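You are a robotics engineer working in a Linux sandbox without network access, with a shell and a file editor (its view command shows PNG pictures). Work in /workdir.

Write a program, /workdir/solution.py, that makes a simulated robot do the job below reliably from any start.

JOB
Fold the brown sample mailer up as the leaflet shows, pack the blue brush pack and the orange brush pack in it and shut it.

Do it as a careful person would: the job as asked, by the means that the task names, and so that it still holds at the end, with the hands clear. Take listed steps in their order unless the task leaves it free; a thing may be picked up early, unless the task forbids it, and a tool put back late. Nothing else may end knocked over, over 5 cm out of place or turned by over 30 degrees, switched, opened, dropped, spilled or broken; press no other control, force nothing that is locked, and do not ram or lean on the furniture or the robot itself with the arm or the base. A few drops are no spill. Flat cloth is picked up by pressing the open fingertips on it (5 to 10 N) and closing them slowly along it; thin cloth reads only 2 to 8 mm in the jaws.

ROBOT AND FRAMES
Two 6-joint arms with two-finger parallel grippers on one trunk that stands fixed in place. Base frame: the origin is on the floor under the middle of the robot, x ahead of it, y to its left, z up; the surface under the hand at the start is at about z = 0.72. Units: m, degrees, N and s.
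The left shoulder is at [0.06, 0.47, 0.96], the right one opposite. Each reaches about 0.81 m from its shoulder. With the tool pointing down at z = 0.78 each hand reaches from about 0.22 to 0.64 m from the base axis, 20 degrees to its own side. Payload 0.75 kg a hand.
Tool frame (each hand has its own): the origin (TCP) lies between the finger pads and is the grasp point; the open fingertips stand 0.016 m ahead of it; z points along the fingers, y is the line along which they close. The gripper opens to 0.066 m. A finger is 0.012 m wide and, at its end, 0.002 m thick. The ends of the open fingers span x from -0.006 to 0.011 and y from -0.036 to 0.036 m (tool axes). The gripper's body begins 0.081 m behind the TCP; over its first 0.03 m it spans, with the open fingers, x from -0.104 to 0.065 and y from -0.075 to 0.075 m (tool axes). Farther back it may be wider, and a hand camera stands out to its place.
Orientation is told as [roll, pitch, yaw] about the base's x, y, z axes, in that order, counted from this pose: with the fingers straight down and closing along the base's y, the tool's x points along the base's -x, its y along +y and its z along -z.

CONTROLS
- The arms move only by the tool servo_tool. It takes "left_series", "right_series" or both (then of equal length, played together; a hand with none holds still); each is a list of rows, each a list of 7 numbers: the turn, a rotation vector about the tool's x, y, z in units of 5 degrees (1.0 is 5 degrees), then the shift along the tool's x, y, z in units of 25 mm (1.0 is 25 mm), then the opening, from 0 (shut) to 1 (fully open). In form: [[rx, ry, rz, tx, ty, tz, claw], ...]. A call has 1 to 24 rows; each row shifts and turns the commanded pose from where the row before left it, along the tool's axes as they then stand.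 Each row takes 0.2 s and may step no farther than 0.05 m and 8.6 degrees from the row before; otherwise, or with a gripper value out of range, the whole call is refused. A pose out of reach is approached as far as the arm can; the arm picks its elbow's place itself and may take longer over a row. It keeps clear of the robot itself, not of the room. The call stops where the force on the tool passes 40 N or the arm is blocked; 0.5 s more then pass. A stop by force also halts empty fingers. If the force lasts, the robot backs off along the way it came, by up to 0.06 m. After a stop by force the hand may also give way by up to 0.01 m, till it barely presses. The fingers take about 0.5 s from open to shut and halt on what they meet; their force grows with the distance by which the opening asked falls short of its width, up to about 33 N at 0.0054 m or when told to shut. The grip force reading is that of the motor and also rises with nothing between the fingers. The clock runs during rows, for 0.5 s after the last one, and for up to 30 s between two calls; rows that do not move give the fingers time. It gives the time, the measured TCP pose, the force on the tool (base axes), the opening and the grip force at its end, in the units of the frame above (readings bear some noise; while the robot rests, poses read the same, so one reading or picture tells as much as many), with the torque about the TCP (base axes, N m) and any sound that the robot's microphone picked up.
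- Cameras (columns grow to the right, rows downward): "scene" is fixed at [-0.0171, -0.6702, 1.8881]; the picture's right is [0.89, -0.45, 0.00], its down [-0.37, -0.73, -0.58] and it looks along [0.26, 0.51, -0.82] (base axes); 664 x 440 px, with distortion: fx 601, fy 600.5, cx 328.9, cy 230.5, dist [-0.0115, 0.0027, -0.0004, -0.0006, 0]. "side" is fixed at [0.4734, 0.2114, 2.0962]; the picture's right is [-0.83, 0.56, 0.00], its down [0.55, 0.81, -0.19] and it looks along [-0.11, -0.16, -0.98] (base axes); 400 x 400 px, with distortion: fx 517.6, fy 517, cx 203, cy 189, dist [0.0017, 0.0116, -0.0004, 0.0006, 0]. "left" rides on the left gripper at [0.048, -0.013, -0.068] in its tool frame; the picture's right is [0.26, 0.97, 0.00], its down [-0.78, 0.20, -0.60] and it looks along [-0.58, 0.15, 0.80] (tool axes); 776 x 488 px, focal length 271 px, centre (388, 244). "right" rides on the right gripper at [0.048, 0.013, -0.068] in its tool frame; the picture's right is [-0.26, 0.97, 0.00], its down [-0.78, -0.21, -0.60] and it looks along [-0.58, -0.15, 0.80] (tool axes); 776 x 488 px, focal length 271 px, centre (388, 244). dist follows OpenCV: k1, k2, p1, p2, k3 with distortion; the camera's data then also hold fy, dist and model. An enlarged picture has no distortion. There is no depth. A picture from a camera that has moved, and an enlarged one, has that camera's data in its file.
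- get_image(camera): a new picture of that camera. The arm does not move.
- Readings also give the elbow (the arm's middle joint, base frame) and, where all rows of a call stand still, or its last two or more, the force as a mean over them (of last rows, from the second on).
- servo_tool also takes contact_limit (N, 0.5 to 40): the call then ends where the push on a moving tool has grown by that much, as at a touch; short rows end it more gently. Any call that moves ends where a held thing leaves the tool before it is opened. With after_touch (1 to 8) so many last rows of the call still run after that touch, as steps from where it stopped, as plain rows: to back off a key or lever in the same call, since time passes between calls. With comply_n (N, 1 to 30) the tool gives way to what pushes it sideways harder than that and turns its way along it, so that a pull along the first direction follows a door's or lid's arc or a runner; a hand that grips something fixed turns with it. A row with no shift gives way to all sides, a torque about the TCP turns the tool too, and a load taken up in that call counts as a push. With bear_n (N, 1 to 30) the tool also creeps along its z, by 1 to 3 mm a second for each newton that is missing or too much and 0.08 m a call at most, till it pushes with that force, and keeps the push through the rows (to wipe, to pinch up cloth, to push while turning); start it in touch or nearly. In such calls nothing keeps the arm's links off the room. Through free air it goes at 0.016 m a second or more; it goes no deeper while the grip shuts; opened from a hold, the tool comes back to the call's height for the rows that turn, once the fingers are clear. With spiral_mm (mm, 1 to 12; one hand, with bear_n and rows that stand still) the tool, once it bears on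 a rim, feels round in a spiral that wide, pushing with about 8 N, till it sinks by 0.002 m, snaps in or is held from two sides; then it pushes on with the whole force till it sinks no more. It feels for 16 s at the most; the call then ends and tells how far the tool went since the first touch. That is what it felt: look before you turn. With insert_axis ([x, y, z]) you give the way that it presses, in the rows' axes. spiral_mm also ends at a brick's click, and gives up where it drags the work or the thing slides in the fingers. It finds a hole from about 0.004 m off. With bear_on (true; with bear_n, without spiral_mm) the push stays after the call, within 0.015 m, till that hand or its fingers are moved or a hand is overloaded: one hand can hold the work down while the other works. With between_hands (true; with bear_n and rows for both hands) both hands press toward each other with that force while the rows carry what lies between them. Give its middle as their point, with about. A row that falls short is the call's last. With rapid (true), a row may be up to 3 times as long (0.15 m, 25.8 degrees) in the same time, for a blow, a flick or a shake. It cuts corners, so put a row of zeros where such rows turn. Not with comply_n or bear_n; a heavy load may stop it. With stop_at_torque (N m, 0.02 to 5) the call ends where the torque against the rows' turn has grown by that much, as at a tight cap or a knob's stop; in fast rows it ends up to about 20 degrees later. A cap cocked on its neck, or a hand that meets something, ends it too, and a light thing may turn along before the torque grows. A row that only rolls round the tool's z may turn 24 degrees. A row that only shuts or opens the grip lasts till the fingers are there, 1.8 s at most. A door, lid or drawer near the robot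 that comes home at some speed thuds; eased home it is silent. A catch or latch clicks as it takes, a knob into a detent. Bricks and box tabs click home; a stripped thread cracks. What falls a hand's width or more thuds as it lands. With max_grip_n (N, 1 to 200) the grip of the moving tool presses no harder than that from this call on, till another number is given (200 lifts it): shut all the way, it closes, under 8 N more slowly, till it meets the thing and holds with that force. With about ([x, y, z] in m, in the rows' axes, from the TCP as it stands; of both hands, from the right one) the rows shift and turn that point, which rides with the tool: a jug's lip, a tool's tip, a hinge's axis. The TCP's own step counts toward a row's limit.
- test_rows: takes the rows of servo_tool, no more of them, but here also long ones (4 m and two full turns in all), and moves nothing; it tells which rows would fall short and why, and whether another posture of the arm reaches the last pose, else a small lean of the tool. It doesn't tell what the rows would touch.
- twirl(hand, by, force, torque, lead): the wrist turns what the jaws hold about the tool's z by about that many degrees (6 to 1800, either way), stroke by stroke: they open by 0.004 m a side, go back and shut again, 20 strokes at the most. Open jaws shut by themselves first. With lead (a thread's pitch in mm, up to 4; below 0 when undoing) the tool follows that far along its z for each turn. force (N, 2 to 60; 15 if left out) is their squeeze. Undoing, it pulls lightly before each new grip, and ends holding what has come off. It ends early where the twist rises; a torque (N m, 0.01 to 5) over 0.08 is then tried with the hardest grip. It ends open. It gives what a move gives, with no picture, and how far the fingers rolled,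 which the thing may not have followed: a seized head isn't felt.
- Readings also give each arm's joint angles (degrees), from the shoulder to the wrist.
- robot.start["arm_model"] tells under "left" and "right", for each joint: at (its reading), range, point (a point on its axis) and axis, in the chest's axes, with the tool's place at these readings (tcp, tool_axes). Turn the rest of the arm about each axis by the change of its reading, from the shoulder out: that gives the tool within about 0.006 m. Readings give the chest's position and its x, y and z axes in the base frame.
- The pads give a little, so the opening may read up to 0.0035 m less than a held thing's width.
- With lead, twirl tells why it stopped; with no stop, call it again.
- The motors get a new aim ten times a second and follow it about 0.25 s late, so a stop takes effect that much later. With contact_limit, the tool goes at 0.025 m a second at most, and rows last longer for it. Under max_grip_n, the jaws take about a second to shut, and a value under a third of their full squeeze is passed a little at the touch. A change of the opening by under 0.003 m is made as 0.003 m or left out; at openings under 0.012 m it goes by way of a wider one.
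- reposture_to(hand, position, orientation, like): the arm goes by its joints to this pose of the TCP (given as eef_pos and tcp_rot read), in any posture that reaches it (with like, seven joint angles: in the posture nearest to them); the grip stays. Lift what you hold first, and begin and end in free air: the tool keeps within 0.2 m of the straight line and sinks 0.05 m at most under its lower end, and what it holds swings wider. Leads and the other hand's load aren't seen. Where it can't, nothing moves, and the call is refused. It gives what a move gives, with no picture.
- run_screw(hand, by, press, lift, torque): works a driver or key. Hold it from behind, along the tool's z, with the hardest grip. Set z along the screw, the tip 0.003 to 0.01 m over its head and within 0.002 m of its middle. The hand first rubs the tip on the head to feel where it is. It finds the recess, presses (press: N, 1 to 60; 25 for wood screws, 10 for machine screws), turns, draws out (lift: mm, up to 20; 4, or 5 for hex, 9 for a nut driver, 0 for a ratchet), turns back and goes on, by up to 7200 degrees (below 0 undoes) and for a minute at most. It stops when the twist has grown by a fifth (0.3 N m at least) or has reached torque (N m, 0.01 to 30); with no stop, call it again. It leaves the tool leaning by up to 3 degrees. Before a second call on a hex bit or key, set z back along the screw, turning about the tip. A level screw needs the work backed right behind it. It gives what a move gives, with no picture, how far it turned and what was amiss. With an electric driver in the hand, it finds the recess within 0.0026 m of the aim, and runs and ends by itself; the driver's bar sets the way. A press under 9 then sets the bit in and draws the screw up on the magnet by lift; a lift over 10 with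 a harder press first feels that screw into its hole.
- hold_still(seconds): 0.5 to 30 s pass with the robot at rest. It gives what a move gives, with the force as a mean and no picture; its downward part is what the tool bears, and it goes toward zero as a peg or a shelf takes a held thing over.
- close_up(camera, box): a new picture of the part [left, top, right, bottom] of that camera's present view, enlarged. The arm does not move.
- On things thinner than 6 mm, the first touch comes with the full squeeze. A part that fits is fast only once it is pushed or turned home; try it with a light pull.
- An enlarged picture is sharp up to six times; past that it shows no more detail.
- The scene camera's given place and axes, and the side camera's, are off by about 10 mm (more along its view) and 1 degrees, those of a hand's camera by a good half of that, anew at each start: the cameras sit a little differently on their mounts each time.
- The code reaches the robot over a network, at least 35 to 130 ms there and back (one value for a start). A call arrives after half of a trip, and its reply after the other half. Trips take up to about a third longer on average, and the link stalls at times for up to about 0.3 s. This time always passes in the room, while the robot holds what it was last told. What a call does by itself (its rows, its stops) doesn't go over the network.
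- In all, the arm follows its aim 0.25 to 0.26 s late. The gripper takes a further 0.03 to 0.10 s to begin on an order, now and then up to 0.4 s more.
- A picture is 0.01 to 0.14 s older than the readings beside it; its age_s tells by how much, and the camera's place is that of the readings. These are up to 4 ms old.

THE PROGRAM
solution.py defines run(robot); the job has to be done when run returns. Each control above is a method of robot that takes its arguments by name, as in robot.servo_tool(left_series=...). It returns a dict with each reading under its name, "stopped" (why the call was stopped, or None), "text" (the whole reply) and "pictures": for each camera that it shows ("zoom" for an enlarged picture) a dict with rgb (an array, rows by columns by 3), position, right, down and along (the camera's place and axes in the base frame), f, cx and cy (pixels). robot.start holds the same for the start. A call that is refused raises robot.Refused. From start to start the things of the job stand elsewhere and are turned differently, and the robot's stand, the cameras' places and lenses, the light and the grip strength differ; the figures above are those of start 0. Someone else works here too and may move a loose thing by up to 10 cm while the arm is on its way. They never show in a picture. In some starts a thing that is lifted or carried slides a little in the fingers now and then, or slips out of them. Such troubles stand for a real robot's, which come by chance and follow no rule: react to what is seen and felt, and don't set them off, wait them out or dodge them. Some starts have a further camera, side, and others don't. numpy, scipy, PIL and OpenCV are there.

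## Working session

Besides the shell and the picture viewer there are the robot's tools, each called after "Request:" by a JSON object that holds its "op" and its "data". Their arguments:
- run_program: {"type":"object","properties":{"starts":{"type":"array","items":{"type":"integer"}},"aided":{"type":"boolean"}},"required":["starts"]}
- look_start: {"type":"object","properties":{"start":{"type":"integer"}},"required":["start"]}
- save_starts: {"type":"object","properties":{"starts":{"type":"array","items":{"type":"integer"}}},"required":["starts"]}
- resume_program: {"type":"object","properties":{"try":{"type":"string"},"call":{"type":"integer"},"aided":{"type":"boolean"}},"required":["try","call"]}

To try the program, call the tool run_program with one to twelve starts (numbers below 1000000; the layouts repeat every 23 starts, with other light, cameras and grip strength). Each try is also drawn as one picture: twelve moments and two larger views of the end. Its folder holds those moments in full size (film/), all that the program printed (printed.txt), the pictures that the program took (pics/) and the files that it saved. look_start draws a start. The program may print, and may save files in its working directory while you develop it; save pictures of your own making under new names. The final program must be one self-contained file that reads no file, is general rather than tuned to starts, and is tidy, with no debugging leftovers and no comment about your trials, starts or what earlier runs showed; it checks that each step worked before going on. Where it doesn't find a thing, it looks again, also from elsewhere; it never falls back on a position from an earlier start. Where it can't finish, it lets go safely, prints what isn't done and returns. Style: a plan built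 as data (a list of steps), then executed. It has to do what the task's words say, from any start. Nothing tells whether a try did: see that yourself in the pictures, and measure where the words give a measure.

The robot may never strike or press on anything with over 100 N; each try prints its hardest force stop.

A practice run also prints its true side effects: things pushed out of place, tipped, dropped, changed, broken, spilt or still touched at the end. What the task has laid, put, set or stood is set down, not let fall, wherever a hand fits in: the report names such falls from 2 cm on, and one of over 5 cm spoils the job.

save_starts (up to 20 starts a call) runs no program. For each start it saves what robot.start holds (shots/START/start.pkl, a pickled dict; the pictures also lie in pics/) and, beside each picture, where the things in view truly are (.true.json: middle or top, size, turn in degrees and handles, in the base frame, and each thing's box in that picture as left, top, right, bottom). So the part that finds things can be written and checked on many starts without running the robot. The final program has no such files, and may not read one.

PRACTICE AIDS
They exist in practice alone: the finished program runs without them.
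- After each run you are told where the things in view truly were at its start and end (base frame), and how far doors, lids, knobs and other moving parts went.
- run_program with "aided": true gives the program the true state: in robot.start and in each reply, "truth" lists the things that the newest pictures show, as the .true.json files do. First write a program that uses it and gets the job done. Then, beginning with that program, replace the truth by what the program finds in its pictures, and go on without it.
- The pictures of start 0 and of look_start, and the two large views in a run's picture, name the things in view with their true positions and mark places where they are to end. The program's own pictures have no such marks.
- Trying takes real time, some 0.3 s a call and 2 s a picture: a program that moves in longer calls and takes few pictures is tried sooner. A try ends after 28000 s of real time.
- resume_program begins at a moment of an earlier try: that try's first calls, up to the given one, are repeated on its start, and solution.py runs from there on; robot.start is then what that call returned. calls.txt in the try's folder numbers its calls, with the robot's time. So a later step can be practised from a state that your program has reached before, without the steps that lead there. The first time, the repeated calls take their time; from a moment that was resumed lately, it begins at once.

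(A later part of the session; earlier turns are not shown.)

```bash
cd /workdir/dev; cat steps.py rem.py go.py
```

```text
HOME={'left':np.array([5,-15,105.]),'right':np.array([30,-5,95.])}
def radial(h,p): return unit([p[0]-0.06,p[1]-0.47*SIDE[h],0])
def home(b,*hands):
    b.move(joint=True,step=0.04,ang=7,**{h:[(*fk(h,np.r_[HOME[h],b.arm[h].qg[3:]]+b.arm[h].cal[:6]),b.arm[h].claw)] for h in hands})
def turn_wrist(b,h,w,flip):
    home(b,h); q=ikv(h,w[0][None],w[1][None],flip)[0]; q=np.clip(np.r_[HOME[h],q[3:]],LOW+6,HIGH-6); q[4]=np.copysign(max(abs(q[4]),20),q[4]); b.sync(h,*fk(h,q+b.arm[h].cal[:6]),flip)
BODY=np.array([(x,y,-70) for x in (-30,30) for y in (-76,76)]+[(-104,y,-85) for y in (-24,24)]+[(66,y,-72) for y in (-27,27)]+[(x,y,-130) for x in (-35,35) for y in (-40,40)])/1000
def margin(h,p,R):
    q=ik(h,p,R); B=p+BODY@R.T
    return -99 if q is None else min(*(q-LOW),*(HIGH-q),q[4]-10,300*np.maximum(B[:,0]-0.175,B[:,2]-0.87).min())
SPOTS={'left':[(15,125,9),(85,65,9),(-20,200,9)],'right':[(0,-208,9),(15,-130,9),(85,-70,9)]}
def leaning(b,h,spots,way):
    """the spot and the most upright way in which the shut fingertips can follow the mailer"""
    options=[]
    for i,P in enumerate(np.array(spots,float)):
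        out=radial(h,b.c+b.M@P/1000)@b.M
        for t in range(-15,54,4):
            p,R,_=w=b.tip(P,UPWARD*cos(t)-out*sin(t),out)
            spare=min(margin(h,p+shift_of(b,P,pose),R) for pose in [pose_of(b)]+way[2::3]); options.append((min(spare,6)-0.03*abs(t)-i,spare,P,w))
    _,spare,P,w=max(options,key=lambda o:o[0])
    return (P,w) if spare>0 else None
def shift_of(b,P,pose): return np.array([*pose[:2],TABLE])-b.c+(ex([0,0,pose[2]])-b.M)@P/1000
def approach(b,rise=90,back=0,flip=False,**goals):
    up={h:(w[0]-w[1][:,2]*back/1000+UPWARD*rise/1000,w[1],w[2]) for h,w in goals.items()}
    for h,w in up.items():
        if b.arm[h].flip!=flip: turn_wrist(b,h,w,flip)
    b.move(joint=True,step=0.04,ang=7,free=True,**{h:[w] for h,w in up.items()})
    for h in up:
        if np.linalg.norm(b.arm[h].pose[0]-up[h][0])>0.012: print('resync',h); b.aim(h,b.arm[h].qc)
    b.move(step=0.02,free=True,**{h:[(w[0]-w[1][:,2]*back/1000,w[1],w[2])]*(back>0)+[w] for h,w in goals.items()})
def leave(b,*hands,rise=90,back=0):
    for h in hands: b.arm[h].bear=np.zeros(3)
    b.move(step=0.02,**{h:[b.here(h,back=back)]*(back>0)+[b.here(h,(0,0,rise),back)] for h in hands})
def outline(angles,below=0.035):
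    Rs,ts=panel_frames(angles); P=np.einsum('nij,nj->ni',Rs[S_PANEL],S_POINT)+ts[S_PANEL]
    return P[(S_HINGE<0)&(P[:,2]<below),:2]
def placed(P,pose): return P@ex([0,0,pose[2]])[:2,:2].T+pose[:2]
def pose_of(b): return np.array([*b.c[:2],rv(b.M)[2]])
def set_pose(b,pose): b.c=np.array([*pose[:2],TABLE]); b.M=ex([0,0,pose[2]])
def tray_gap(b,P):
    q=(P-b.tray[:2])@ex([0,0,b.tray[2]])[:2,:2]
    return np.linalg.norm(np.maximum(abs(q)-[0.085,0.095],0),axis=1).min()
def find_place(b,P,best,scale,front=0.1):
    """the clear place for an outline that is nearest to the best one, and a way there"""
    start=pose_of(b); floor=np.array(PANELS['floor'][3])/1000; gap=min(0.015,tray_gap(b,placed(P,start))-0.002)
    grid=np.stack(np.meshgrid(np.arange(0.29,0.47,0.005),np.arange(-0.04,0.36,0.01),np.arange(-40,21,2)),-1).reshape(-1,3)
    for goal in grid[np.argsort((((grid-best)/scale)**2).sum(1))]*[1,1,np.pi/180]:
        Q=placed(P,goal)
        if min(Q[:,0].min(),goal[0]-front*np.cos(goal[2]))>0.178 and Q[:,0].max()<b.span[1]+0.003 and placed(floor,goal)[:,0].min()>b.span[0]-0.015 and tray_gap(b,Q)>0.016 and tray_gap(b,placed(P*0.5,goal))>0: break
    for y in np.arange(goal[1],0.4,0.01):
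        via=np.array([goal[0],y,goal[2]])
        if all(tray_gap(b,placed(P,start+(via-start)*u))>gap for u in np.linspace(0,1,15)): break
    return [p+(q-p)*u for p,q in ((start,via),(via,goal)) for u in np.arange(1,7)/6 if np.abs(q-p).max()>1e-3]
def carry(b,h,way):
    p,R=b.arm[h].goal; p,R=(p-b.c)@b.M,b.M.T@R; turns=[ex([0,0,w[2]]) for w in way]
    b.norec=True
    if way: b.move(step=0.015,ang=3,**{h:[(np.array([*w[:2],TABLE])+M@p,M@R,0) for w,M in zip(way,turns)]}); set_pose(b,way[-1])
    b.norec=False; b.note('carried to %s'%(pose_of(b)*[1,1,57.3]).round(3),h)
def survey(b):
    b.look(); t=b.T['black sample tray']; b.tray=np.array([*t['centre'][:2],np.radians(t['yaw'])])
    x=placed(outline({}),pose_of(b))[:,0]; b.span=x.min(),x.max()
    for h in HANDS: b.sync(h,*fk(h,np.r_[HOME[h],0,90,45]))
def slide(b,way,grips):
    """press on the flat blank with the fingertips and lead it along"""
    hold(b,7,**{h:w for h,(_,w) in grips.items()})
    for i in range(0,len(way),3):
        if i: b.press(tries=1,**{h:(0,0,-7) for h in grips})
        b.move(step=0.008,**{h:[(b.arm[h].goal[0]+shift_of(b,P,w),b.arm[h].goal[1],0) for w in way[i:i+3]] for h,(P,_) in grips.items()}); set_pose(b,way[i+2])
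    b.note('dragged %s'%(pose_of(b)*[1,1,57.3]).round(3),*grips)
    leave(b,*grips,rise=60); b.look()
def drag(b):
    for attempt in range(3):
        way=find_place(b,outline({}),(0.36,0.15,-12),(0.015,0.03,10),0.172); grips={h:leaning(b,h,SPOTS[h],way) for h in HANDS}
        if all(grips.values()): return slide(b,way,grips)
        way=find_place(b,outline({}),(0.36,0.15,np.degrees(pose_of(b)[2])),(0.03,0.03,0.1)); slide(b,way,{'left':leaning(b,'left',[(15,0,9)],way)})
def hold(b,force,rise=90,**goals):
    approach(b,rise,**goals); b.settle(*goals,tol=0.002)
    b.move(step=0.003,**{h:[b.here(h,(0,0,-4))] for h in goals}); b.press(**{h:(0,0,-force) for h in goals})
def lever(b,h,panel,hinge,out,length,top=44):
    """stand one fingertip behind a flat panel's hinge, squeeze its free edge with the other and roll the hand"""
    hinge,out=np.array([*hinge,0.]),np.array([*out,0.]); r=max(-2.5,length+3-66); wide=min(66,length+4-r); lean=-np.degrees(2.5/wide)
    def at(a,w,z=0): return leaned(b,hinge+out*r+UPWARD*(2.7+2*sin(max(a,0))+z),UPWARD*cos(a)-out*sin(a),-out*cos(a)-UPWARD*sin(a),w,{},most=0 if a<1 else 8)
    def st(tag): b.note('%s %s %s'%(tag,(b.finger(h,-out)-hinge).round(1),(b.finger(h,out)-hinge).round(1)),h)
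    way,flip=steer(b,h,[at(lean,wide,4),at(lean,wide,-0.5)]+[at(a,length-r-1) for a in np.linspace(0,top,5)[1:]])
    approach(b,rise=60,flip=flip,**{h:way[0]}); b.settle(h); b.move(step=0.002,**{h:way[1:2]})
    b.press(tries=1,**{h:(0,0,-12)}); st('pressed'); b.jaws(h,0,9); st('bite')
    b.move(step=0.004,ang=2,kw={'resume':False},**{h:[(p,R,0) for p,R,_ in way[2:]]}); st('rolled')
    a=b.arm[h]; a.goal=a.pose; a.qg=a.q.copy(); a.bear=np.zeros(3); a.claw=max(0,a.width-2)
    b.move(**{h:[b.here(h,(0,0,2)),b.here(h,(0,0,5)),b.here(h,(0,0,9),0,a.claw+9),b.here(h,(0,0,14),8,66),b.here(h,(0,0,18),22,66)]}); b.note('let go',h)
def stand_up(b,h,hinge,out,length,mount):
    """sweep a lifted panel upright with the outer finger and take hold of it"""
    hinge,out=np.array([*hinge,0.]),np.array([*out,0.])
    at=lambda r,z,w=66:b.tip(hinge+out*r+UPWARD*z,out*sin(6)+UPWARD*cos(6),mount,w,out)
    b.move(step=0.015,ang=6,**{h:[at(length+6,45),at(length+6,9)]}); b.note('under',h)
    b.move(step=0.006,**{h:[at(length*cos(a),z,w) for a,z,w in ((18,9,66),(30,17,66),(45,29,56),(60,38,40),(72,42,24))]+[at(44*cos(84)+1.4,44,2.7)]})
    b.jaws(h,0); b.note('pinched',h,az=90,el=10)
def front_wall(b):
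    h='left'; Y=45
    lever(b,h,'front',(-51.5,0),(-1,0),53.5); b.move(step=0.02,ang=6,**{h:[b.tip((-87,Y,55),(-0.1,0,1),(0,1,0),66)]}); b.look(); assert b.ang['front']>12; hold(b,14,right=b.tip((22,-55,9),(-0.12,-0.6,0.79),(0.6,1,0))); stand_up(b,h,(-51.5,Y),(-1,0),62.4,(0,1,0))
    leave(b,'right',rise=80,back=90); b.arm[h].bear=np.array([0,0,-1.])
    carry(b,h,find_place(b,outline({'front':85}),(0.335,0.18,-2),(0.02,0.03,4),0.145)); b.arm[h].bear=np.array([0,0,-4.])
    roll=lambda a:b.on('front',{'front':a},(-95.5,Y,0),(-1,0,0),(0,1,0))
    b.move(**{h:[roll(a) for a in np.linspace(84,142,7)[1:]]}); b.note('over',h,az=90,el=10); b.wait(4)
    b.move(**{h:[roll(a) for a in np.linspace(142,85,7)[1:]]}); b.arm[h].bear=np.zeros(3); b.jaws(h,40); b.note('off',h)
    leave(b,h,rise=90); b.look(); assert b.ang['front']>70
def back_wall(b):
    name='back'; e=1; ear='bearL'; h='left'; out=(e,0,0); under=(0,0,-1)
    hold(b,12,right=b.tip((20,-203,9),(0.2,-0.55,0.8),(0,1,0)))
    lever(b,h,ear,(80,90),(0,1),48); leave(b,h,rise=100)
    fork=lambda a,d,z,up,w=66,th=0:b.on(ear,{name:th,ear:a},(e*97,90+d,z),(e*sin(15),cos(15)*cos(up),cos(15)*sin(up)),out,w,under)
    b.look(); approach(b,flip=True,**{h:fork(15,68,-9,28)}); b.settle(h); b.note('before',h)
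    b.move(step=0.006,**{h:[fork(18,36,-6,26),fork(32,34,-3,14),fork(46,30,-1.5,0),fork(46,16,-1.5,0),fork(46,16,-1.5,0,14)]})
    b.jaws(h,0,28); b.note('ear gripped',h)
    b.arm[h].bear=np.array([0,0,-2.])
    roll=lambda th:b.on(ear,{name:th,ear:np.interp(th,[0,45,85],[46,33,0])},(e*97,106,0),(e*sin(15),cos(15),0),out)
    b.move(**{h:[roll(th) for th in np.linspace(0,104,15)[1:]]}); b.note('roll',h)
    b.wait(2); b.move(**{h:[roll(th) for th in (90,80,70,60)]}); b.arm[h].bear=np.zeros(3); b.jaws(h,40); b.note('rest',h)
    b.look()
    deep=lambda th,y=81,w=0:b.on(name,{name:th},(e*105,y,0),(e*sin(25),cos(25),0),out,w)
    th=b.ang[name]; b.move(**{h:[deep(th,110,40),deep(th,81,40)]}); b.jaws(h,0); b.note('wall gripped',h); b.arm[h].bear=np.array([0,0,-2.])
    b.move(**{h:[deep(t) for t in np.linspace(th,120,9)[1:]]}); b.note('roll',h,az=90,el=30)
    def push(th,r,u):
        lag=u*(th-112); n=np.array([-e*sin(lag),0,-cos(lag)]); rad=np.array([e*cos(lag),0,-sin(lag)])
        return b.on(name,{name:th},(e*(51.5+r),81,-1.35),rad*sin(25+5*u)+np.array([0,cos(25),0])+n*0.15*u,rad,3+u*47,under)
    b.move(step=0.003,**{h:[push(122,53,0.5),push(124,52,1)]}); b.note('open',h,az=90,el=5)
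    b.move(step=0.004,**{h:[push(130,49,1),push(136,47,1),push(141,46,1)]}); b.note('push',h)
    b.press(**{h:b.M@[-4,0,-11]}); b.note('pressed',h,az=90,el=5); b.wait(4); b.arm[h].bear=np.zeros(3)
    back=lambda th:b.on(name,{name:th},(e*98,81,-1.35),(e*sin(25),cos(25),-0.1),out,50,under)
    b.arm[h].claw=55; b.move(**{h:[w[:2]+(55,) for w in (push(126,46,1),back(112),back(100),back(88),back(75))]}); b.note('off',h)
    leave(b,h,back=80); leave(b,'right'); b.note('done',h,az=200); b.look(); assert b.ang['back']>70
def take_front(b,h,route=()):
    """hold the mailer by its front wall"""
    s=SIDE[h]; leans=[(t,m) for t in range(4,45,8) for m in (s,-s)]
    def grip(a,w):
        ws=[b.on('front',{'front':a},(-95.5,s*58,0),(-cos(t),s*sin(t),0),(0,m,0),w) for t,m in leans]
        return np.array([x[0] for x in ws]),np.array([x[1] for x in ws]),w,{'front':0},(),np.array([((t-18)/10)**2+4*(m!=s) for t,m in leans])
    def later(c,M): p,R,*rest=grip(88,0); T=M@b.M.T; return c+(p-b.c)@T.T,T@R,0,dict.fromkeys(HINGES,0),(),0
    poses=[(np.array([*w[:2],TABLE]),ex([0,0,w[2]])) for w in [pose_of(b),*route[2::3]]]; c,M=poses[-1]
    way,flip=steer(b,h,[grip(b.ang['front'],30),grip(88,0)]+[later(*w) for w in poses]+[later(c+UPWARD*0.016,M@ex([0,0.31,0]))],rigid=True)
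    approach(b,rise=60,back=30,flip=flip,**{h:way[0]}); b.jaws(h,0); b.note('front gripped',h)
    b.arm[h].bear=np.array([0,0,-2.]); b.move(**{h:way[1:2]})
def bear_down(b,h,force=10): b.arm[h].bear=np.array([0,0,-force]); b.move(**{h:[b.here(h)]})
def let_go(b,h): b.arm[h].bear=np.zeros(3); b.move(**{h:[b.here(h,width=30)]}); leave(b,h,back=40,rise=80); home(b,h)
def shift(b,h,best,scale):
    route=find_place(b,outline(b.ang),best,scale,0.14); take_front(b,h,route); carry(b,h,route); bear_down(b,h); b.look()
def to_place3(b): home(b,'right'); shift(b,'left',(0.345,0.12,0),(0.03,0.03,8))
def ear(b,h,name):
    s=SIDE[h]; e=1 if name=='back' else -1; panel=name[0]+'ear'+h[0].upper(); start=b.ang[panel]
    def at(a,gap=0,rise=0):
        A={name:np.interp(a,[0,60],[b.ang[name],88]),panel:a}
        return poke(b,point(panel,A,(e*74,s*129,-4.5-gap))+UPWARD*rise,A,[panel])
    way,flip=steer(b,h,[poke(b,np.array([e*80,s*158,48]),{},[panel]),at(start,12,4)]+[at(a) for a in np.linspace(start,144,9)]+[at(a) for a in (120,98,80)]+[at(80,14,4),poke(b,np.array([e*15,s*140,55]),{panel:80},[panel])])
    approach(b,rise=60,flip=flip,**{h:way[0]}); b.note('start',h)
    b.move(step=0.012,ang=6,**{h:way[1:11]}); b.note('ear in',h,az=90*s,el=50,half=0.17); b.wait(3)
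    b.move(step=0.02,ang=7,**{h:way[11:]}); leave(b,h,rise=55); b.note('ear done',h); b.look()
def swap(b,h): let_go(b,OTHER[h]); b.look(); take_front(b,h); bear_down(b,h); b.look()
def side(b,h):
    s=SIDE[h]; X=6; n=h[0].upper(); chain=[k+n for k in ('outer','top','inner')]; g=OTHER[h]; flat=dict.fromkeys(chain,0)
    on=lambda r,*angles:point(chain[2],dict(zip(chain,angles)),(X,s*r,-1.35))
    def finger(which,P,up,w,most=32): return leaned(b,np.array(P,float),np.array([0,s*cos(up),sin(up)]),which*np.array([0,-s*sin(up),cos(up)]),w,flat,most=most)
    def pinch(T,d,low):
        A=np.array([X,s*94.5,low]); across=A-on(163+d,90,T/2,T/2)
        return leaned(b,A,unit(np.cross([s,0,0],across)),across,np.linalg.norm(across),{**flat,'fear'+n:0,'bear'+n:0},most=32)
    enter=[finger(-1,(-24,s*y,z),45,66,16) for y,z in ((241,13),(208,11))]
    rise=[finger(-1,on(r,*A),up,66) for r,A,up in ((172,(12,1,1),42),(168,(30,2,1),38),(170,(50,3,2),32),(174,(72,4,3),28),(180,(90,12,8),26))]
    again=[finger(-1,(X,s*y,z),up,w) for y,z,up,w in ((150,68,26,66),(215,54,30,66),(255,42,34,66),(252,31,36,32))]+[finger(1,(X,s*205,58),36,32)]+[finger(1,on(r,*A),up,w) for r,A,up,w in ((192,(48,3,2),32,36),(192,(70,6,4),27,42),(192,(88,12,8),22,46))]
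    roll=[pinch(*w) for w in ((45,30,52),(68,31,50),(90,32,44),(105,32,41),(120,32,40),(135,32,38),(150,32,36),(165,32,34),(178,32,32.3))]
    way,flip=steer(b,h,enter+rise+again+roll)
    p,R=b.arm[g].goal; edge=b.c+b.M@[0.0515,0,0]; turn=ex(b.M[:,1]*np.radians(18))
    b.arm[g].bear=np.zeros(3); b.move(**{g:[(edge+turn@(p-edge),turn@R,0)]})
    approach(b,rise=50,back=10,flip=flip,**{h:way[0]}); b.note('before',h)
    b.move(step=0.008,**{h:way[1:2]}); b.note('in',h)
    b.arm[g].bear=np.array([0,0,-10.]); b.move(**{g:[(p,R,0)]})
    for i,k in ((2,7),(7,12),(12,15),(15,16),(16,18),(18,20),(20,22),(22,24)):
        if i==7: b.wait(2)
        b.move(step=0.016 if i==7 else 0.008,**{h:way[i:k]}); b.note('roll%d'%k,h,az=180,el=3,at=(0,s*80,60),half=0.16)
    b.shot('rolled',h); b.jaws(h,0,20); b.wait(2); b.note('pinched',h); b.jaws(h,26); leave(b,h,back=50,rise=50); b.note('side done',h,az=200); b.look()
STEPS=[(survey,),(drag,),(front_wall,),(back_wall,),(to_place3,),(ear,'right','back'),(ear,'right','front'),(swap,'right'),(ear,'left','back'),(ear,'left','front'),(side,'left'),(swap,'left'),(side,'right')]
class Counted:
    def __init__(s,r,n): s.__dict__.update(r=r,n=n)
    def __getattr__(s,k):
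        v=getattr(s.r,k)
        if k in('start','Refused'): return v
        def f(**kw): s.n+=1; return v(**kw)
        return f
def run(robot):
    import base64,traceback
    r=Counted(robot,0); b=Rig(r)
    if STATE:
        n,d,arms=pickle.loads(base64.b64decode(STATE)); r.n=n; b.__dict__.update(d)
        for h in HANDS: b.arm[h].__dict__.update(arms[h])
        b.take(robot.start)
    else:
        START=5 if abs(robot.start['left_eef_pos'][0]-0.4132)<0.002 else 12
        for h in HANDS: b.arm[h].cal=np.array(CALS[START,h]); b.arm[h].goal=b.arm[h].pose
    try:
        for i in range(FROM,min(TO,len(STEPS))):
            st=STEPS[i]; print('==',i,st[0].__name__,*st[1:],b.last['clock'],r.n); st[0](b,*st[1:])
            for cam in ('scene',*HANDS)*(i>=SHOT): b.shot('s%d'%i,cam,half=0.28 if i>2 else 0.4)
            pickle.dump((r.n,{k:v for k,v in b.__dict__.items() if k not in('r','arm','last')},{h:b.arm[h].__dict__ for h in HANDS}),open('st%d.pkl'%(i+1),'wb'))
    except Exception as e:
        print(traceback.format_exc(limit=-3)); b.note('fail',*HANDS); b.shot('fail')
"""go.py start|rundir from to [shot-from] [extra files]: build solution.py for a remote test"""
import sys,base64,pickle,glob
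w,a,z=sys.argv[1],int(sys.argv[2]),int(sys.argv[3]); shot=int(sys.argv[4]) if len(sys.argv)>4 else a; st=''; start=w
if a:
    d=glob.glob(f'/workdir/runs/{w}*')[0]; f=glob.glob(f'{d}/**/st{a}.pkl',recursive=True)[0]; raw=open(f,'rb').read(); st=base64.b64encode(raw).decode(); start=d.split('start')[-1]; print('resume',d,'call',pickle.loads(raw)[0])
src=''.join(open(f'/workdir/dev/{f}.py').read()+'\n' for f in ['lib0','kin','model','cals','motion','plan','steps']+sys.argv[5:]+['rem'])
open('/workdir/solution.py','w').write(src+f'STATE={st!r}; FROM={a}; TO={z}; SHOT={shot}; START={int("".join(c for c in start if c.isdigit()))}\n')
```

```bash
cd /workdir/dev; cat sim.py drv.py all.sh flatfit.py t3.py
```

```text
"""My own rough model of the cell, built from measurements; used to check motions before trying them."""
import sys,time,copy,mujoco
for _f in ('lib0','kin','model'): exec(open(f'/workdir/dev/{_f}.py').read())
from scipy.spatial import ConvexHull
LAY=json.load(open('/workdir/dev/lay.json'))
SIM_KP=np.array([2.7,4.8,4.5,1.5,2.8,0.5]); SIM_SAG=np.array([0,0.2,0.13,0.3,0.3,0]); SIM_PLAY=np.array([0.19,0.45,0.1,0.22,0.27,0.22]); SIM_PL=np.array([0,0.1,0.1,0,0,0])
LONG={'front':'front wall','back':'back wall','lid':'lid','tuck':'tuck flap'}
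for n,s in (('L','left'),('R','right')):
    for k,v in dict(fear='front ear',bear='back ear',wing='lid wing',outer='outer wall',top='wall top',inner='inner wall').items(): LONG[k+n]=s+' '+v
HLEN=dict(front=180,back=180,lid=164,tuck=157,fear=58,bear=58,wing=91,outer=106,top=97,inner=97)
EAR='ear'
def V(a): return ' '.join('%.6f'%x for x in np.ravel(a))
def build(lay,mu_t,mu_f,mu_c):
    mesh=[]; 
    def panel(n):
        par,h,ax,o=PANELS[n]; o=np.array(o,float)
        if n.startswith('inner'): o=np.array([p for p in o if abs(p[1])<226]); o[:,1]=np.clip(o[:,1],-224.4,224.4)
        o=o[ConvexHull(o).vertices]; area=ConvexHull(o).volume*1e-6
        v=np.array([(*p,z) for p in o for z in (-1.35,1.35)])/1000; mesh.append(f'<mesh name="{n}" vertex="{V(v)}"/>')
        g=f'<geom name="{n}" type="mesh" mesh="{n}" mass="{area*0.7}" friction="{mu_c}" rgba=".7 .5 .3 1"/>'
        if n=='front':
            g=''
            for k,o in enumerate(([(-51.5,90),(-113.9,90),(-113.9,11.5),(-105,7),(-51.5,7)],[(-51.5,-90),(-113.9,-90),(-113.9,-11.5),(-105,-7),(-51.5,-7)],[(-51.5,7),(-104.5,7),(-104.5,-7),(-51.5,-7)])):
                v=np.array([(*p,z) for p in o for z in (-1.35,1.35)])/1000; mesh.append(f'<mesh name="front{k}" vertex="{V(v)}"/>'); g+=f'<geom name="front{k}" type="mesh" mesh="front{k}" mass="{ConvexHull(o).volume*0.7e-6}" friction="{mu_c}" rgba=".7 .5 .3 1"/>'
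        if n=='floor': g=f'<geom name="floor" type="box" size=".0515 .0933 .00135" mass="{area*0.7}" friction="{mu_c}" rgba=".7 .5 .3 1"/>'
        kids=''.join(panel(m) for m in NAMES if PANELS[m][0]==n)
        if par is None:
            x,y,a=lay['m']; return f'<body name="floor" pos="{x} {y} .72135" euler="0 0 {a}"><freejoint name="floor"/>{g}{kids}</body>'
        k=0.16*(HLEN[n.rstrip('LR')]/106)**0.5
        return f'<body name="{n}"><joint name="{n}" pos="{h[0]/1000} {h[1]/1000} 0" axis="{ax[0]} {ax[1]} 0" stiffness="{k}" damping="{k*0.03}" armature="4e-5" range="-1.0 {2.8 if n[1:4]==EAR else 2.46}" solreflimit=".005 1" solimplimit=".99 .999 .001"/>{g}{kids}</body>'
    blank=panel('floor')
    for sg,nm in ((1,'p'),(-1,'m')):
        v=[(x,sg*y,z) for z,xs,ys in ((16,(-1,9),(0,2)),(-4,(-9,16),(0,10.6))) for x in xs for y in ys]; mesh.append(f'<mesh name="tip{nm}" vertex="{V(np.array(v)/1000)}"/>')
        v=[(x,sg*y,z) for z,xs,ys in ((-4,(-9,16),(1,10.6)),(-40,(-24,30),(4.4,26)),(-50,(-28,34),(5,26)),(-70,(-28,34),(6.7,26))) for x in xs for y in ys]; mesh.append(f'<mesh name="fin{nm}" vertex="{V(np.array(v)/1000)}"/>')
    arms=''; act=''; eq=''; exc=''
    for h,sg in (('left',1),('right',-1)):
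        J=lambda i,ax:f'<joint name="{h}{i}" axis="{ax}" armature="{0.25 if i<3 else 0.04}" solreffriction=".004 1" solimpfriction=".999 .9999 .001" frictionloss="0.1"/>'
        C=f'contype="{2 if sg>0 else 4}" conaffinity="{5 if sg>0 else 3}" friction="{mu_f}" rgba="{".3 .3 .5 1" if sg>0 else ".3 .5 .3 1"}" density="300" priority="1" solref=".004 1" solimp=".99 .998 .001"'
        fing=''.join(f'<body name="{h}f{nm}" gravcomp="1"><joint name="{h}f{nm}" type="slide" axis="0 {s} 0" range="0 .033" armature="0.5" damping="1"/><geom name="{h}.tip{nm}" type="mesh" mesh="tip{nm}" {C}/><geom name="{h}.fin{nm}" type="mesh" mesh="fin{nm}" {C}/></body>' for s,nm in ((1,'p'),(-1,'m')))
        arms+=f'''<body name="{h}0" pos=".06 {.47*sg} .96" gravcomp="1">{J(0,f"0 0 {-sg}")}<inertial pos="0 0 0" mass=".5" diaginertia=".01 .01 .01"/>
<body gravcomp="1">{J(1,"0 1 0")}<geom name="{h}.upper" type="box" pos="0 0 .15" size=".02 .04 .15" {C}/><body pos=".06 0 .3" gravcomp="1">{J(2,"0 1 0")}<geom name="{h}.fore" type="box" pos="0 0 .1" size=".025 .04 .1" {C}/>
<body pos="0 0 .3" gravcomp="1">{J(3,f"0 0 {-sg}")}<geom name="{h}.fore2" type="box" pos="0 0 -.04" size=".025 .04 .06" {C}/><body gravcomp="1">{J(4,"0 1 0")}<geom name="{h}.wrist" type="box" pos="0 0 .035" size=".03 .04 .04" {C}/>
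<body name="{h}" pos="0 0 {HAND}" gravcomp="1">{J(5,f"0 0 {-sg}")}<geom name="{h}.rail" type="box" pos="0 0 -.085" size=".03 .076 .015" {C}/><geom name="{h}.motor" type="box" pos="0 0 -.115" size=".03 .035 .015" {C}/>
<geom name="{h}.cam" type="box" pos=".048 {-sg*0.013} -.0835" size=".018 .014 .012" {C}/><geom name="{h}.mount" type="box" pos="-.067 0 -.108" size=".037 .024 .027" {C}/>{fing}</body></body></body></body></body></body>'''
        for i in range(6): act+=f'<position name="{h}{i}" joint="{h}{i}" kp="{SIM_KP[i]*57.3}" kv="{SIM_KP[i]*57.3*0.08}"/>'
        act+=f'<position name="{h}g" joint="{h}fp" kp="24000" kv="300" forcerange="-66 66"/>'
        eq+=f'<joint joint1="{h}fp" joint2="{h}fm" solref=".004 1" solimp=".99 .999 .001"/>'; exc+=f'<exclude body1="{h}fp" body2="{h}fm"/>'
    P=S_POINT[:,:2]@ex([0,0,lay['m'][2]])[:2,:2].T+lay['m'][:2]; lo,hi=P[:,0].min()-0.012,P[:,0].max()+0.02
    x,y,a=lay['tray']
    things=f'<body name="tray" pos="{x} {y} .722" euler="0 0 {np.radians(a)}"><freejoint/><geom name="tray" type="box" size=".085 .095 .002" mass=".12" rgba=".15 .15 .15 1"/>'
    things+=''.join(f'<geom name="tray.{i}" type="box" pos="{p}" size="{s}" mass=".005" rgba=".15 .15 .15 1"/>' for i,(p,s) in enumerate((('.083 0 .004','.002 .095 .002'),('-.083 0 .004','.002 .095 .002'),('0 .093 .004','.085 .002 .002'),('0 -.093 .004','.085 .002 .002'))))+'</body>'
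    for (x,y,a),n,c in zip(lay['packs'],('blue','orange'),('.2 .3 .8 1','.9 .4 .1 1')): things+=f'<body name="{n}" pos="{x} {y} .733" euler="0 0 {np.radians(a)}"><freejoint/><geom name="{n}" type="box" size=".0675 .019 .009" mass=".03" rgba="{c}"/></body>'
    return f'''<mujoco><compiler angle="radian" autolimits="true"/><option timestep="0.002" integrator="implicitfast" cone="elliptic" impratio="10" iterations="30" noslip_iterations="3" tolerance="1e-7"><flag multiccd="enable"/></option>
<default><geom solref=".006 1" solimp=".95 .99 .001" friction="{mu_c}"/></default><asset>{"".join(mesh)}</asset><worldbody>
<geom name="table" type="plane" pos="{lo+.4} .1 .72" size=".4 .8 .002" friction="{mu_t}" rgba=".75 .75 .75 1"/><geom name="platform" type="box" pos="0.04 0 .70" size=".12 .6 .133" rgba=".4 .4 .4 1"/>
<geom name="leaflet" type="box" pos="{hi+.045} .15 .865" euler="0 .3 0" size=".002 .25 .15" rgba="1 1 .9 1"/>{blank}{things}{arms}</worldbody><actuator>{act}</actuator><equality>{eq}</equality><contact>{exc}</contact></mujoco>'''
class Robot:
    class Refused(Exception): pass
    def __init__(s,n,err=0,seed=0,mu_t=0.5,mu_f=0.7,mu_c=0.5):
        s.m=m=mujoco.MjModel.from_xml_string(build(LAY[n],mu_t,mu_f,mu_c)); s.d=d=mujoco.MjData(m); rng=np.random.default_rng(seed)
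        s.hq=np.array([m.joint(k).qposadr[0] for k in HINGES]); s.set=np.zeros(len(HINGES)); s.latched=set(); s.worked=np.zeros(len(HINGES)); s.hj=np.array([m.joint(k).id for k in HINGES]); s.k0=m.jnt_stiffness[s.hj].copy()
        s.qi={h:np.array([m.joint(h+str(i)).qposadr[0] for i in range(6)]) for h in ('left','right')}; s.vi={h:np.array([m.joint(h+str(i)).dofadr[0] for i in range(6)]) for h in s.qi}
        s.ai={h:m.actuator(h+'0').id for h in s.qi}; s.bias={h:rng.normal(0,1,6)*err*np.array([.08,.08,.08,.2,.2,.4]) for h in s.qi}
        s.cmd={'left':(np.array([.33,.12,1.04]),R0),'right':(np.array([.39,-.25,1.04]),R0)}; s.aim={}; s.now={}; s.claw={}; s.jaw={}; s.hits={}; s.label=''; s.calls=0; s.frames=[]
        for h in s.qi:
            s.aim[h]=ik(h,*s.cmd[h]); s.now[h]=s.aim[h].copy(); d.qpos[s.qi[h]]=np.radians(s.aim[h]+s.bias[h]); s.claw[h]=1; s.jaw[h]=0.033
            for k in 'pm': d.qpos[m.joint(h+'f'+k).qposadr[0]]=0.033
        s.gname=[m.geom(i).name.replace('front0','front').replace('front1','front').replace('front2','front') for i in range(m.ngeom)]; s.maxgrip={h:200 for h in s.qi}
        s.wait(0.5); d.time=0; s.start=s.reply(None)
    def state(s): return copy.deepcopy(({k:v for k,v in s.__dict__.items() if k not in('m','d','frames','start')},s.d.qpos.copy(),s.d.qvel.copy(),s.d.time))
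    def restore(s,st): s.__dict__.update(copy.deepcopy(st[0])); s.d.qpos[:]=st[1]; s.d.qvel[:]=st[2]; s.d.time=st[3]; s.wait(0.1); s.start=s.reply(None)
    def wait(s,T):
        m,d=s.m,s.d
        for _ in range(int(round(T/0.1))):
            ff={}
            for h in s.qi:
                g=gravity(h,s.now[h]); ff[h]=SIM_SAG*g+np.array([0,0.15,-0.1,0,0,0])+s.bias[h]; m.dof_frictionloss[s.vi[h]]=SIM_KP*(SIM_PLAY+SIM_PL*abs(g))
                F=2*min(33,s.maxgrip[h]); m.actuator_forcerange[s.ai[h]+6]=(-F,66)
            for k in range(5):
                for h in s.qi:
                    s.now[h]+=(s.aim[h]-s.now[h])*0.16; d.ctrl[s.ai[h]:s.ai[h]+6]=np.radians(s.now[h]+ff[h])
                    v=0.0013 if s.maxgrip[h]>100 else 0.0006
                    s.jaw[h]+=np.clip((s.claw[h]*0.033 if s.claw[h]>0.001 else -0.003)-s.jaw[h],-v,v); d.ctrl[s.ai[h]+6]=s.jaw[h]
                th=np.degrees(d.qpos[s.hq]); e=th-s.set
                up=0.53*th-4; dn=th+np.maximum(8,0.3*s.set+8)
                s.set=np.where(e>0,np.maximum(s.set,up),np.minimum(s.set,dn)); s.set+=np.where(e>0,np.maximum(0.6*th-s.set,0),0)*0.02/2
                s.worked=np.maximum(s.worked,th); m.jnt_stiffness[s.hj]=s.k0*(0.5+1.25*np.exp(-s.worked/30))
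                for n in 'LR':
                    i=[HINGES.index(k+n) for k in ('outer','top','inner')]
                    if n not in s.latched and th[i[0]]>84 and th[i].sum()>268 and th[i[1:]].sum()>176: s.latched.add(n); s.sound='click'
                    if n in s.latched: s.set[i]=(92,92,92)
                m.qpos_spring[s.hq]=np.radians(s.set); mujoco.mj_step(m,d,10)
            s.scan()
    def scan(s):
        f=np.zeros(6); s.F={h:np.zeros(3) for h in s.qi}; tot={}
        for i,(a,b) in enumerate(s.d.contact.geom):
            A,B=s.gname[a],s.gname[b]; arm=[x.split('.')[0] in s.qi for x in (A,B)]
            if not any(arm) and not any(x.startswith(('tray','leaflet','platform')) for x in (A,B)): continue
            mujoco.mj_contactForce(s.m,s.d,i,f); F=s.d.contact.frame[i].reshape(3,3).T@f[:3]
            if arm[0]: s.F[A.split('.')[0]]-=F
            if arm[1]: s.F[B.split('.')[0]]+=F
            if not any(arm) and {A.split('.')[0],B.split('.')[0]}<={'tray','table','blue','orange'}: continue
            k=tuple(x for x in ((A,B) if arm[0] else (B,A))); tot[k]=tot.get(k,0)+f[0]
        for k,v in tot.items(): s.hits[k]=max(s.hits.get(k,0),v)
        s.touch=tot
    def report(s):
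        t=' '.join('%s>%s:%.0f'%(a.replace('left','L').replace('right','R'),b,v) for (a,b),v in s.hits.items() if v>0.15); s.hits={}; return t
    def truth(s):
        d=s.d; out=[]
        for n,nm,off in (('floor','brown sample mailer',-90),('blue','blue brush pack',0),('orange','orange brush pack',0),('tray','black sample tray',0)):
            b=d.body(n); R=b.xmat.reshape(3,3); out.append(dict(name=nm,centre=b.xpos.tolist(),yaw=np.degrees(np.arctan2(R[1,0],R[0,0]))+off,tilt=np.degrees(np.arccos(min(1,R[2,2])))))
        return out+[dict(name='brown sample mailer '+LONG[n],now=a) for n,a in zip(HINGES,np.degrees(d.qpos[s.hq]))]
    def reply(s,stop):
        r=dict(stopped=stop,text='stopped: '+stop if stop else '',clock=s.d.time,truth=s.truth(),pictures={}); r['text']+=s.__dict__.pop('sound',''); s.calls+=1
        if not r['text']: r['text']='clock'
        for h in s.qi:
            q=np.degrees(s.d.qpos[s.qi[h]])-s.bias[h]; p,R=fk(h,q)
            r.update({h+'_eef_pos':p.tolist(),h+'_tcp_rot':R2rpy(R).tolist(),h+'_wrist_force':s.F[h].tolist(),h+'_wrist_torque':[0,0,0],h+'_grip_width':max(0,2*s.d.qpos[s.m.joint(h+'fp').qposadr[0]]),h+'_gripper_force':max(0,-s.d.actuator_force[s.ai[h]+6]/2),h+'_joint angles':[*q[:2],0,*q[2:]]})
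        return r
    def solve(s,h,p,R,like=None):
        q=ik(h,p,R,(s.aim[h][4] if like is None else like[5])<0)
        if q is None: raise RuntimeError(h+' out of reach')
        if abs(q[4])<5 or (q<[-175,-104,2,-175,-105,-175]).any() or (q>[175,70,178,175,126,175]).any(): raise RuntimeError(f'{h} joint limit {q.round()}')
        return q
    def servo_tool(s,left_series=None,right_series=None,max_grip_n=None,**kw):
        ser={h:v for h,v in (('left',left_series),('right',right_series)) if v}; n=len(next(iter(ser.values()))); assert n<=24 and not kw,kw
        for h in ser:
            if max_grip_n: s.maxgrip[h]=max_grip_n
        for i in range(n):
            to={}; T=2; dc=False
            for h,v in ser.items():
                r=np.array(v[i]); p,R=s.cmd[h]
                if np.linalg.norm(r[:3])*5>8.6 or np.linalg.norm(r[3:6])>2 or not 0<=r[6]<=1: raise s.Refused(f'row {r}')
                s.cmd[h]=(p+R@r[3:6]*0.025,R@ex(np.radians(r[:3]*5))); to[h]=(s.aim[h],s.solve(h,*s.cmd[h])); T=max(T,int(np.ceil(abs(to[h][1]-to[h][0]).max()/9)))
                if abs(to[h][1]-to[h][0]).max()>40: raise RuntimeError(f'{h} joint jump {to[h]}')
                if not r[:6].any() and abs(r[6]-s.claw[h])>0.05: T=max(T,12 if s.maxgrip[h]<100 else 6)
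                s.claw[h]=r[6]
            for k in range(T):
                for h,(a,b) in to.items(): s.aim[h]=a+(b-a)*(k+1)/T
                s.wait(0.1)
                big=max(np.linalg.norm(s.F[h]) for h in ser)>40; over=big and getattr(s,'big',False); s.big=big
                if over:
                    for h in ser: s.aim[h]=np.degrees(s.d.qpos[s.qi[h]])-s.bias[h]; s.cmd[h]=fk(h,s.aim[h])
                    s.wait(0.5); return s.reply('force')
        s.wait(0.5); return s.reply(None)
    def reposture_to(s,hand,position,orientation,like=None):
        s.cmd[hand]=(np.array(position),rpy2R(orientation)); a,b=s.aim[hand],s.solve(hand,*s.cmd[hand],like); T=int(abs(b-a).max()/6)+3
        for k in range(T): s.aim[hand]=a+(b-a)*(k+1)/T; s.wait(0.1)
        s.wait(0.5); return s.reply(None)
    def hold_still(s,seconds): s.wait(seconds); return s.reply(None)
    def faces(s):
        m,d=s.m,s.d; out=[]
        for i in range(m.ngeom):
            if m.geom_type[i]==7: k=m.geom_dataid[i]; v=m.mesh_vert[m.mesh_vertadr[k]:m.mesh_vertadr[k]+m.mesh_vertnum[k]]
            else: v=np.array([(x,y,z) for x in(-1,1) for y in(-1,1) for z in(-1,1)])*m.geom_size[i]-[0,0,.002*(m.geom_type[i]==0)]
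            out.append((s.gname[i],v@d.geom_xmat[i].reshape(3,3).T+d.geom_xpos[i],m.geom_rgba[i,:3]))
        return out
    def view(s,tag,az=200,el=35,half=0.2,at=(0,0,60),size=380):
        R=s.d.body('floor').xmat.reshape(3,3); M=ex([0,0,np.arctan2(R[1,0],R[0,0])]); c=s.d.body('floor').xpos+M@np.array(at)/1000
        az,el=np.radians([az,el]); e=M@np.array([np.cos(az)*np.cos(el),np.sin(az)*np.cos(el),np.sin(el)]); u=M@np.array([-np.sin(az),np.cos(az),0]); w=np.cross(e,u)
        im=np.full((size,size,3),255,np.uint8); zb=np.full((size,size),-9.); Y,X=np.mgrid[:size,:size]; k=size/2/half
        for n,v,col in s.faces():
            if n in('platform','leaflet') and el<1 or n.endswith('upper'): continue
            q=np.stack([(v-c)@u*k+size/2,-(v-c)@w*k+size/2,(v-c)@e],1); H=ConvexHull(v)
            for eq in np.unique(H.equations.round(5),axis=0):
                if eq[:3]@e<=0.01: continue
                p=q[abs(v@eq[:3]+eq[3])<3e-5]
                if len(p)<3: continue
                poly=cv2.convexHull(np.round(p[:,:2]*16).astype(np.int32)); mk=np.zeros((size,size),np.uint8); cv2.fillConvexPoly(mk,poly,1,shift=4); cv2.polylines(mk,[poly],True,2,1,shift=4)
                nu,nw,ne=eq[:3]@u,eq[:3]@w,eq[:3]@e; i=np.nonzero(mk); z=np.clip(p[0,2]-((X[i]-p[0,0])*nu-(Y[i]-p[0,1])*nw)/k/ne,p[:,2].min(),p[:,2].max()); ok=z>zb[i]; j=(i[0][ok],i[1][ok])
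                zb[j]=z[ok]; im[j]=np.clip(col*255*(0.8+0.4*eq[:3]@unit([-.4,.3,.85])),0,255)*np.where(mk[j]==2,0.6,1)[:,None]
        cv2.putText(im,tag,(3,14),0,0.45,(200,0,0),1); s.frames.append(im)
    def sheet(s,cols=4):
        f=s.frames+[s.frames[0]*0]*(-len(s.frames)%cols)
        Image.fromarray(np.vstack([np.hstack(f[i:i+cols]) for i in range(0,len(f),cols)])).save('/workdir/pics/m.png')
if __name__=='__main__':
    r=Robot(12); t=time.time(); r.wait(5); print(time.time()-t,r.d.ncon,r.report()); r.view('a',half=.4); r.view('b',az=180,el=89,half=.4); r.sheet(2)
import sys,os,traceback
import sim
for _f in ('lib0','kin','model','motion','plan','steps'): exec(compile(open(f'/workdir/dev/{_f}.py').read(),_f,'exec'))
OFFLINE=True
if os.environ.get('X'): exec(compile(open('/workdir/dev/'+os.environ['X']+'.py').read(),'x','exec'))
n,a,z=map(int,sys.argv[1:4]); kw=eval('dict(%s)'%(sys.argv[4] if len(sys.argv)>4 else ''))
r=sim.Robot(n,**kw); b=Rig(r); os.makedirs('/tmp/ck',exist_ok=True)
if a:
    st,d=pickle.load(open(f'/tmp/ck/{n}_{a}.pkl','rb')); r.restore(st); b.__dict__.update(d)
REC=[]; _j=Arm.joints
def _rec(a,p,R):
    if hasattr(b,'c') and not getattr(b,'norec',False) and np.linalg.norm(p[:2]-b.c[:2])<0.3 and p[2]<0.96: REC.append((a.h,(p-b.c)@b.M,b.M.T@R,a.flip))
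    return _j(a,p,R)
Arm.joints=_rec
try:
    for i in range(a,min(z,len(STEPS))):
        print('==',i,STEPS[i][0].__name__,*STEPS[i][1:],'t=%.0f calls=%d'%(r.d.time,r.calls)); STEPS[i][0](b,*STEPS[i][1:])
        pickle.dump(REC,open(f'/tmp/ck/rec{i}.pkl','wb')); REC=[]
        pickle.dump((r.state(),{k:v for k,v in b.__dict__.items() if k!='r'}),open(f'/tmp/ck/{n}_{i+1}.pkl','wb'))
except Exception: print(traceback.format_exc(limit=-4)); b.note('fail',*HANDS,az=200)
if r.frames: r.frames=r.frames[-16:]; r.sheet()
#!/bin/bash
# all.sh from to "grep pattern" kw layouts...
a=$1; z=$2; pat=$3; kw=$4; shift 4; mkdir -p /tmp/out
printf '%s\n' "$@" | OMP_NUM_THREADS=1 xargs -P2 -I{} sh -c "python3 drv.py {} $a $z '$kw' > /tmp/out/{}.txt 2>&1"
for n in "$@"; do grep -E "^($pat|fail|Short|Runt|.*Error)" /tmp/out/$n.txt | sed "s/^/$n: /" | cut -c1-${W:-130}; done
from scipy.optimize import least_squares
def camR(pic): return np.stack([pic['right'],pic['down'],pic['along']],1)
def pj(pic,Rc,pc,P):
    d=(P-pc)@Rc; z=np.maximum(d[...,2],1e-3)
    return np.stack([pic['cx']+pic['f']*d[...,0]/z,pic['cy']+pic['f']*d[...,1]/z],-1)
def fit_cam(pic,M,c,ang={},x0=None,widths=(30,16,8,4,3),draw=None):
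    """camera pose (world) from a known mailer state"""
    Rs,ts=panel_frames(ang); Rc0=camR(pic); pc0=np.array(pic['position']); x=np.zeros(6) if x0 is None else x0.copy()
    g=cv2.GaussianBlur(pic['rgb'].astype(np.float32),(0,0),0.7); H,Wd=g.shape[:2]
    ch=g[...,0]-1.25*g[...,2]
    lvl=np.percentile(ch[ch>12],50) if (ch>12).sum()>100 else 40
    pose=lambda x:(ex(x[:3])@Rc0,pc0+x[3:])
    for w in widths:
        Rc,pc=pose(x); eye=(pc-c)@M
        Rn=Rs[S_PANEL]; mid=np.einsum('nij,nj->ni',Rn,S_POINT)+ts[S_PANEL]
        side=np.sign(((eye-mid)*Rn[:,:,2]).sum(1)); P=mid+Rn[:,:,2]*side[:,None]*THICK/2
        D=np.einsum('nij,nj->ni',Rn,S_DIR); O=np.einsum('nij,nj->ni',Rn,S_OUT)
        ok=(S_HINGE<0)&~hidden(P,eye,Rs,ts,S_PANEL)
        ok&=~hidden(P+O*0.003+(P+O*0.003-eye)*3,eye,Rs,ts,S_PANEL)|(S_PANEL==0)
        Pw=P@M.T+c; uv=pj(pic,Rc,pc,Pw); d=pj(pic,Rc,pc,Pw+D@M.T*0.001)-uv; d/=np.linalg.norm(d,axis=1)[:,None]+1e-9
        n=np.stack([d[:,1],-d[:,0]],1); n*=np.sign(((pj(pic,Rc,pc,Pw+O@M.T*0.001)-uv)*n).sum(1))[:,None]
        ok&=((Pw-pc)@Rc[:,2]>0.02)&(uv>3).all(1)&(uv<[Wd-4,H-4]).all(1)
        Pw,uv,n,d=Pw[ok],uv[ok],n[ok],d[ok]
        t=np.arange(-w-3,w+3.1,0.5); Q=uv[:,None,None]+t[None,:,None,None]*n[:,None,None]+np.array([-1.5,0,1.5])[None,None,:,None]*d[:,None,None]
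        Q=Q.reshape(len(uv),-1,2).astype(np.float32)
        pr=cv2.remap(ch,Q[...,0],Q[...,1],cv2.INTER_LINEAR,borderMode=cv2.BORDER_REPLICATE).reshape(len(uv),-1,3).mean(2)/lvl
        gr=-gaussian_filter1d(pr,1.5,axis=1,order=1)[:,6:-6]*5; tt=t[6:-6]
        i=np.argmax(gr*np.exp(-.5*(tt/w)**2),1); k=np.arange(len(i)); s=gr[k,i]
        im,ip=np.maximum(i-1,0),np.minimum(i+1,len(tt)-1); sub=np.clip(.5*(gr[k,im]-gr[k,ip])/(gr[k,im]-2*s+gr[k,ip]-1e-9),-1,1)*.5
        good=s>0.35
        if w>6:
            far=uv+n*(tt[i]+9)[:,None]; v=cv2.remap(g[...,2],far[:,None,0].astype(np.float32),far[:,None,1].astype(np.float32),cv2.INTER_LINEAR)[:,0]
            good&=v>0.8*np.median(g[...,2][ch>0.7*lvl])
        tg=(uv+n*(tt[i]+sub)[:,None])[good]; Pg,ng=Pw[good],n[good]
        f=lambda x:np.r_[((pj(pic,*pose(x),Pg)-tg)*ng).sum(1),x[:3]/0.1,x[3:]/0.02]
        r=least_squares(f,x,loss='cauchy',f_scale=max(w/6,0.5),x_scale=[.01]*3+[.002]*3); x=r.x
    res=r.fun[:-6]; cov=np.linalg.inv(r.jac.T@r.jac)
    if draw is not None:
        im=pic['rgb'].copy()
        for u in pj(pic,*pose(x),Pw): cv2.circle(im,tuple(np.round(u).astype(int)),1,(0,255,0),-1)
        draw.append(im)
    return x,dict(n=int((abs(res)<1).sum()),tot=len(Pw),rms=float(np.median(abs(res))),cov=cov,pose=pose(x))
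for f in ('lib0','kin','model','flatfit'): exec(open(f'/workdir/dev/{f}.py').read())
import glob
out,MT=pickle.load(open('cal.pkl','rb')); CAL={}; ims=[]
for (s,h),O in out.items():
    for o in O: o['L']=np.linalg.cholesky(np.linalg.inv(o['cov']*0.5+np.diag([0.001]*3+[0.0003]*3)**2)).T
    def err(x,o):
        p,R=fk(h,o['q']+x[:6]); return np.r_[rv(R@ex(x[6:9])@MT[h][1]@o['Rc'].T),p+R@(MT[h][0]+x[9:12])-o['pc']]
    f=lambda x:np.r_[np.concatenate([o['L']@err(x,o) for o in O]),x[:6]/3,x[6:9]/0.01,x[9:12]/0.008]
    x=least_squares(f,np.zeros(12),loss='cauchy',f_scale=2,x_scale=[1]*6+[.01]*3+[.003]*3).x; CAL[s,h]=x
    fs=sorted(glob.glob(f'/workdir/runs/010_start{s}/pics/*_{h}.png'))[1:]
    im=np.median([np.asarray(Image.open(f).convert('RGB')) for f in fs],0).astype(np.uint8)
    pic=dict(f=271.1,cx=388.,cy=244.); Rc=ex(x[6:9])@MT[h][1]; pc=MT[h][0]+x[9:12]
    row=[]
    for sg in (-1,1):
        X,Z=np.meshgrid(np.arange(0.025,-0.025,-0.000125),np.arange(0.025,-0.025,-0.000125))
        uv=pj(pic,Rc,pc,np.stack([X,sg*0.033+0*X,Z],-1)).astype(np.float32); o=cv2.remap(im,uv[...,0],uv[...,1],cv2.INTER_CUBIC); o=(255*(o/255.)**.6).astype(np.uint8)
        for k in range(0,400,40): o[k,::5]=(0,255,0); o[::5,k]=(0,255,0)
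        o[200,::2]=(255,0,0);o[::2,200]=(255,0,0); row.append(o)
    ims.append(np.vstack(row))
Image.fromarray(np.hstack(ims)).save('/workdir/pics/m.png'); pickle.dump(CAL,open('CAL.pkl','wb'))
print(MT)
```

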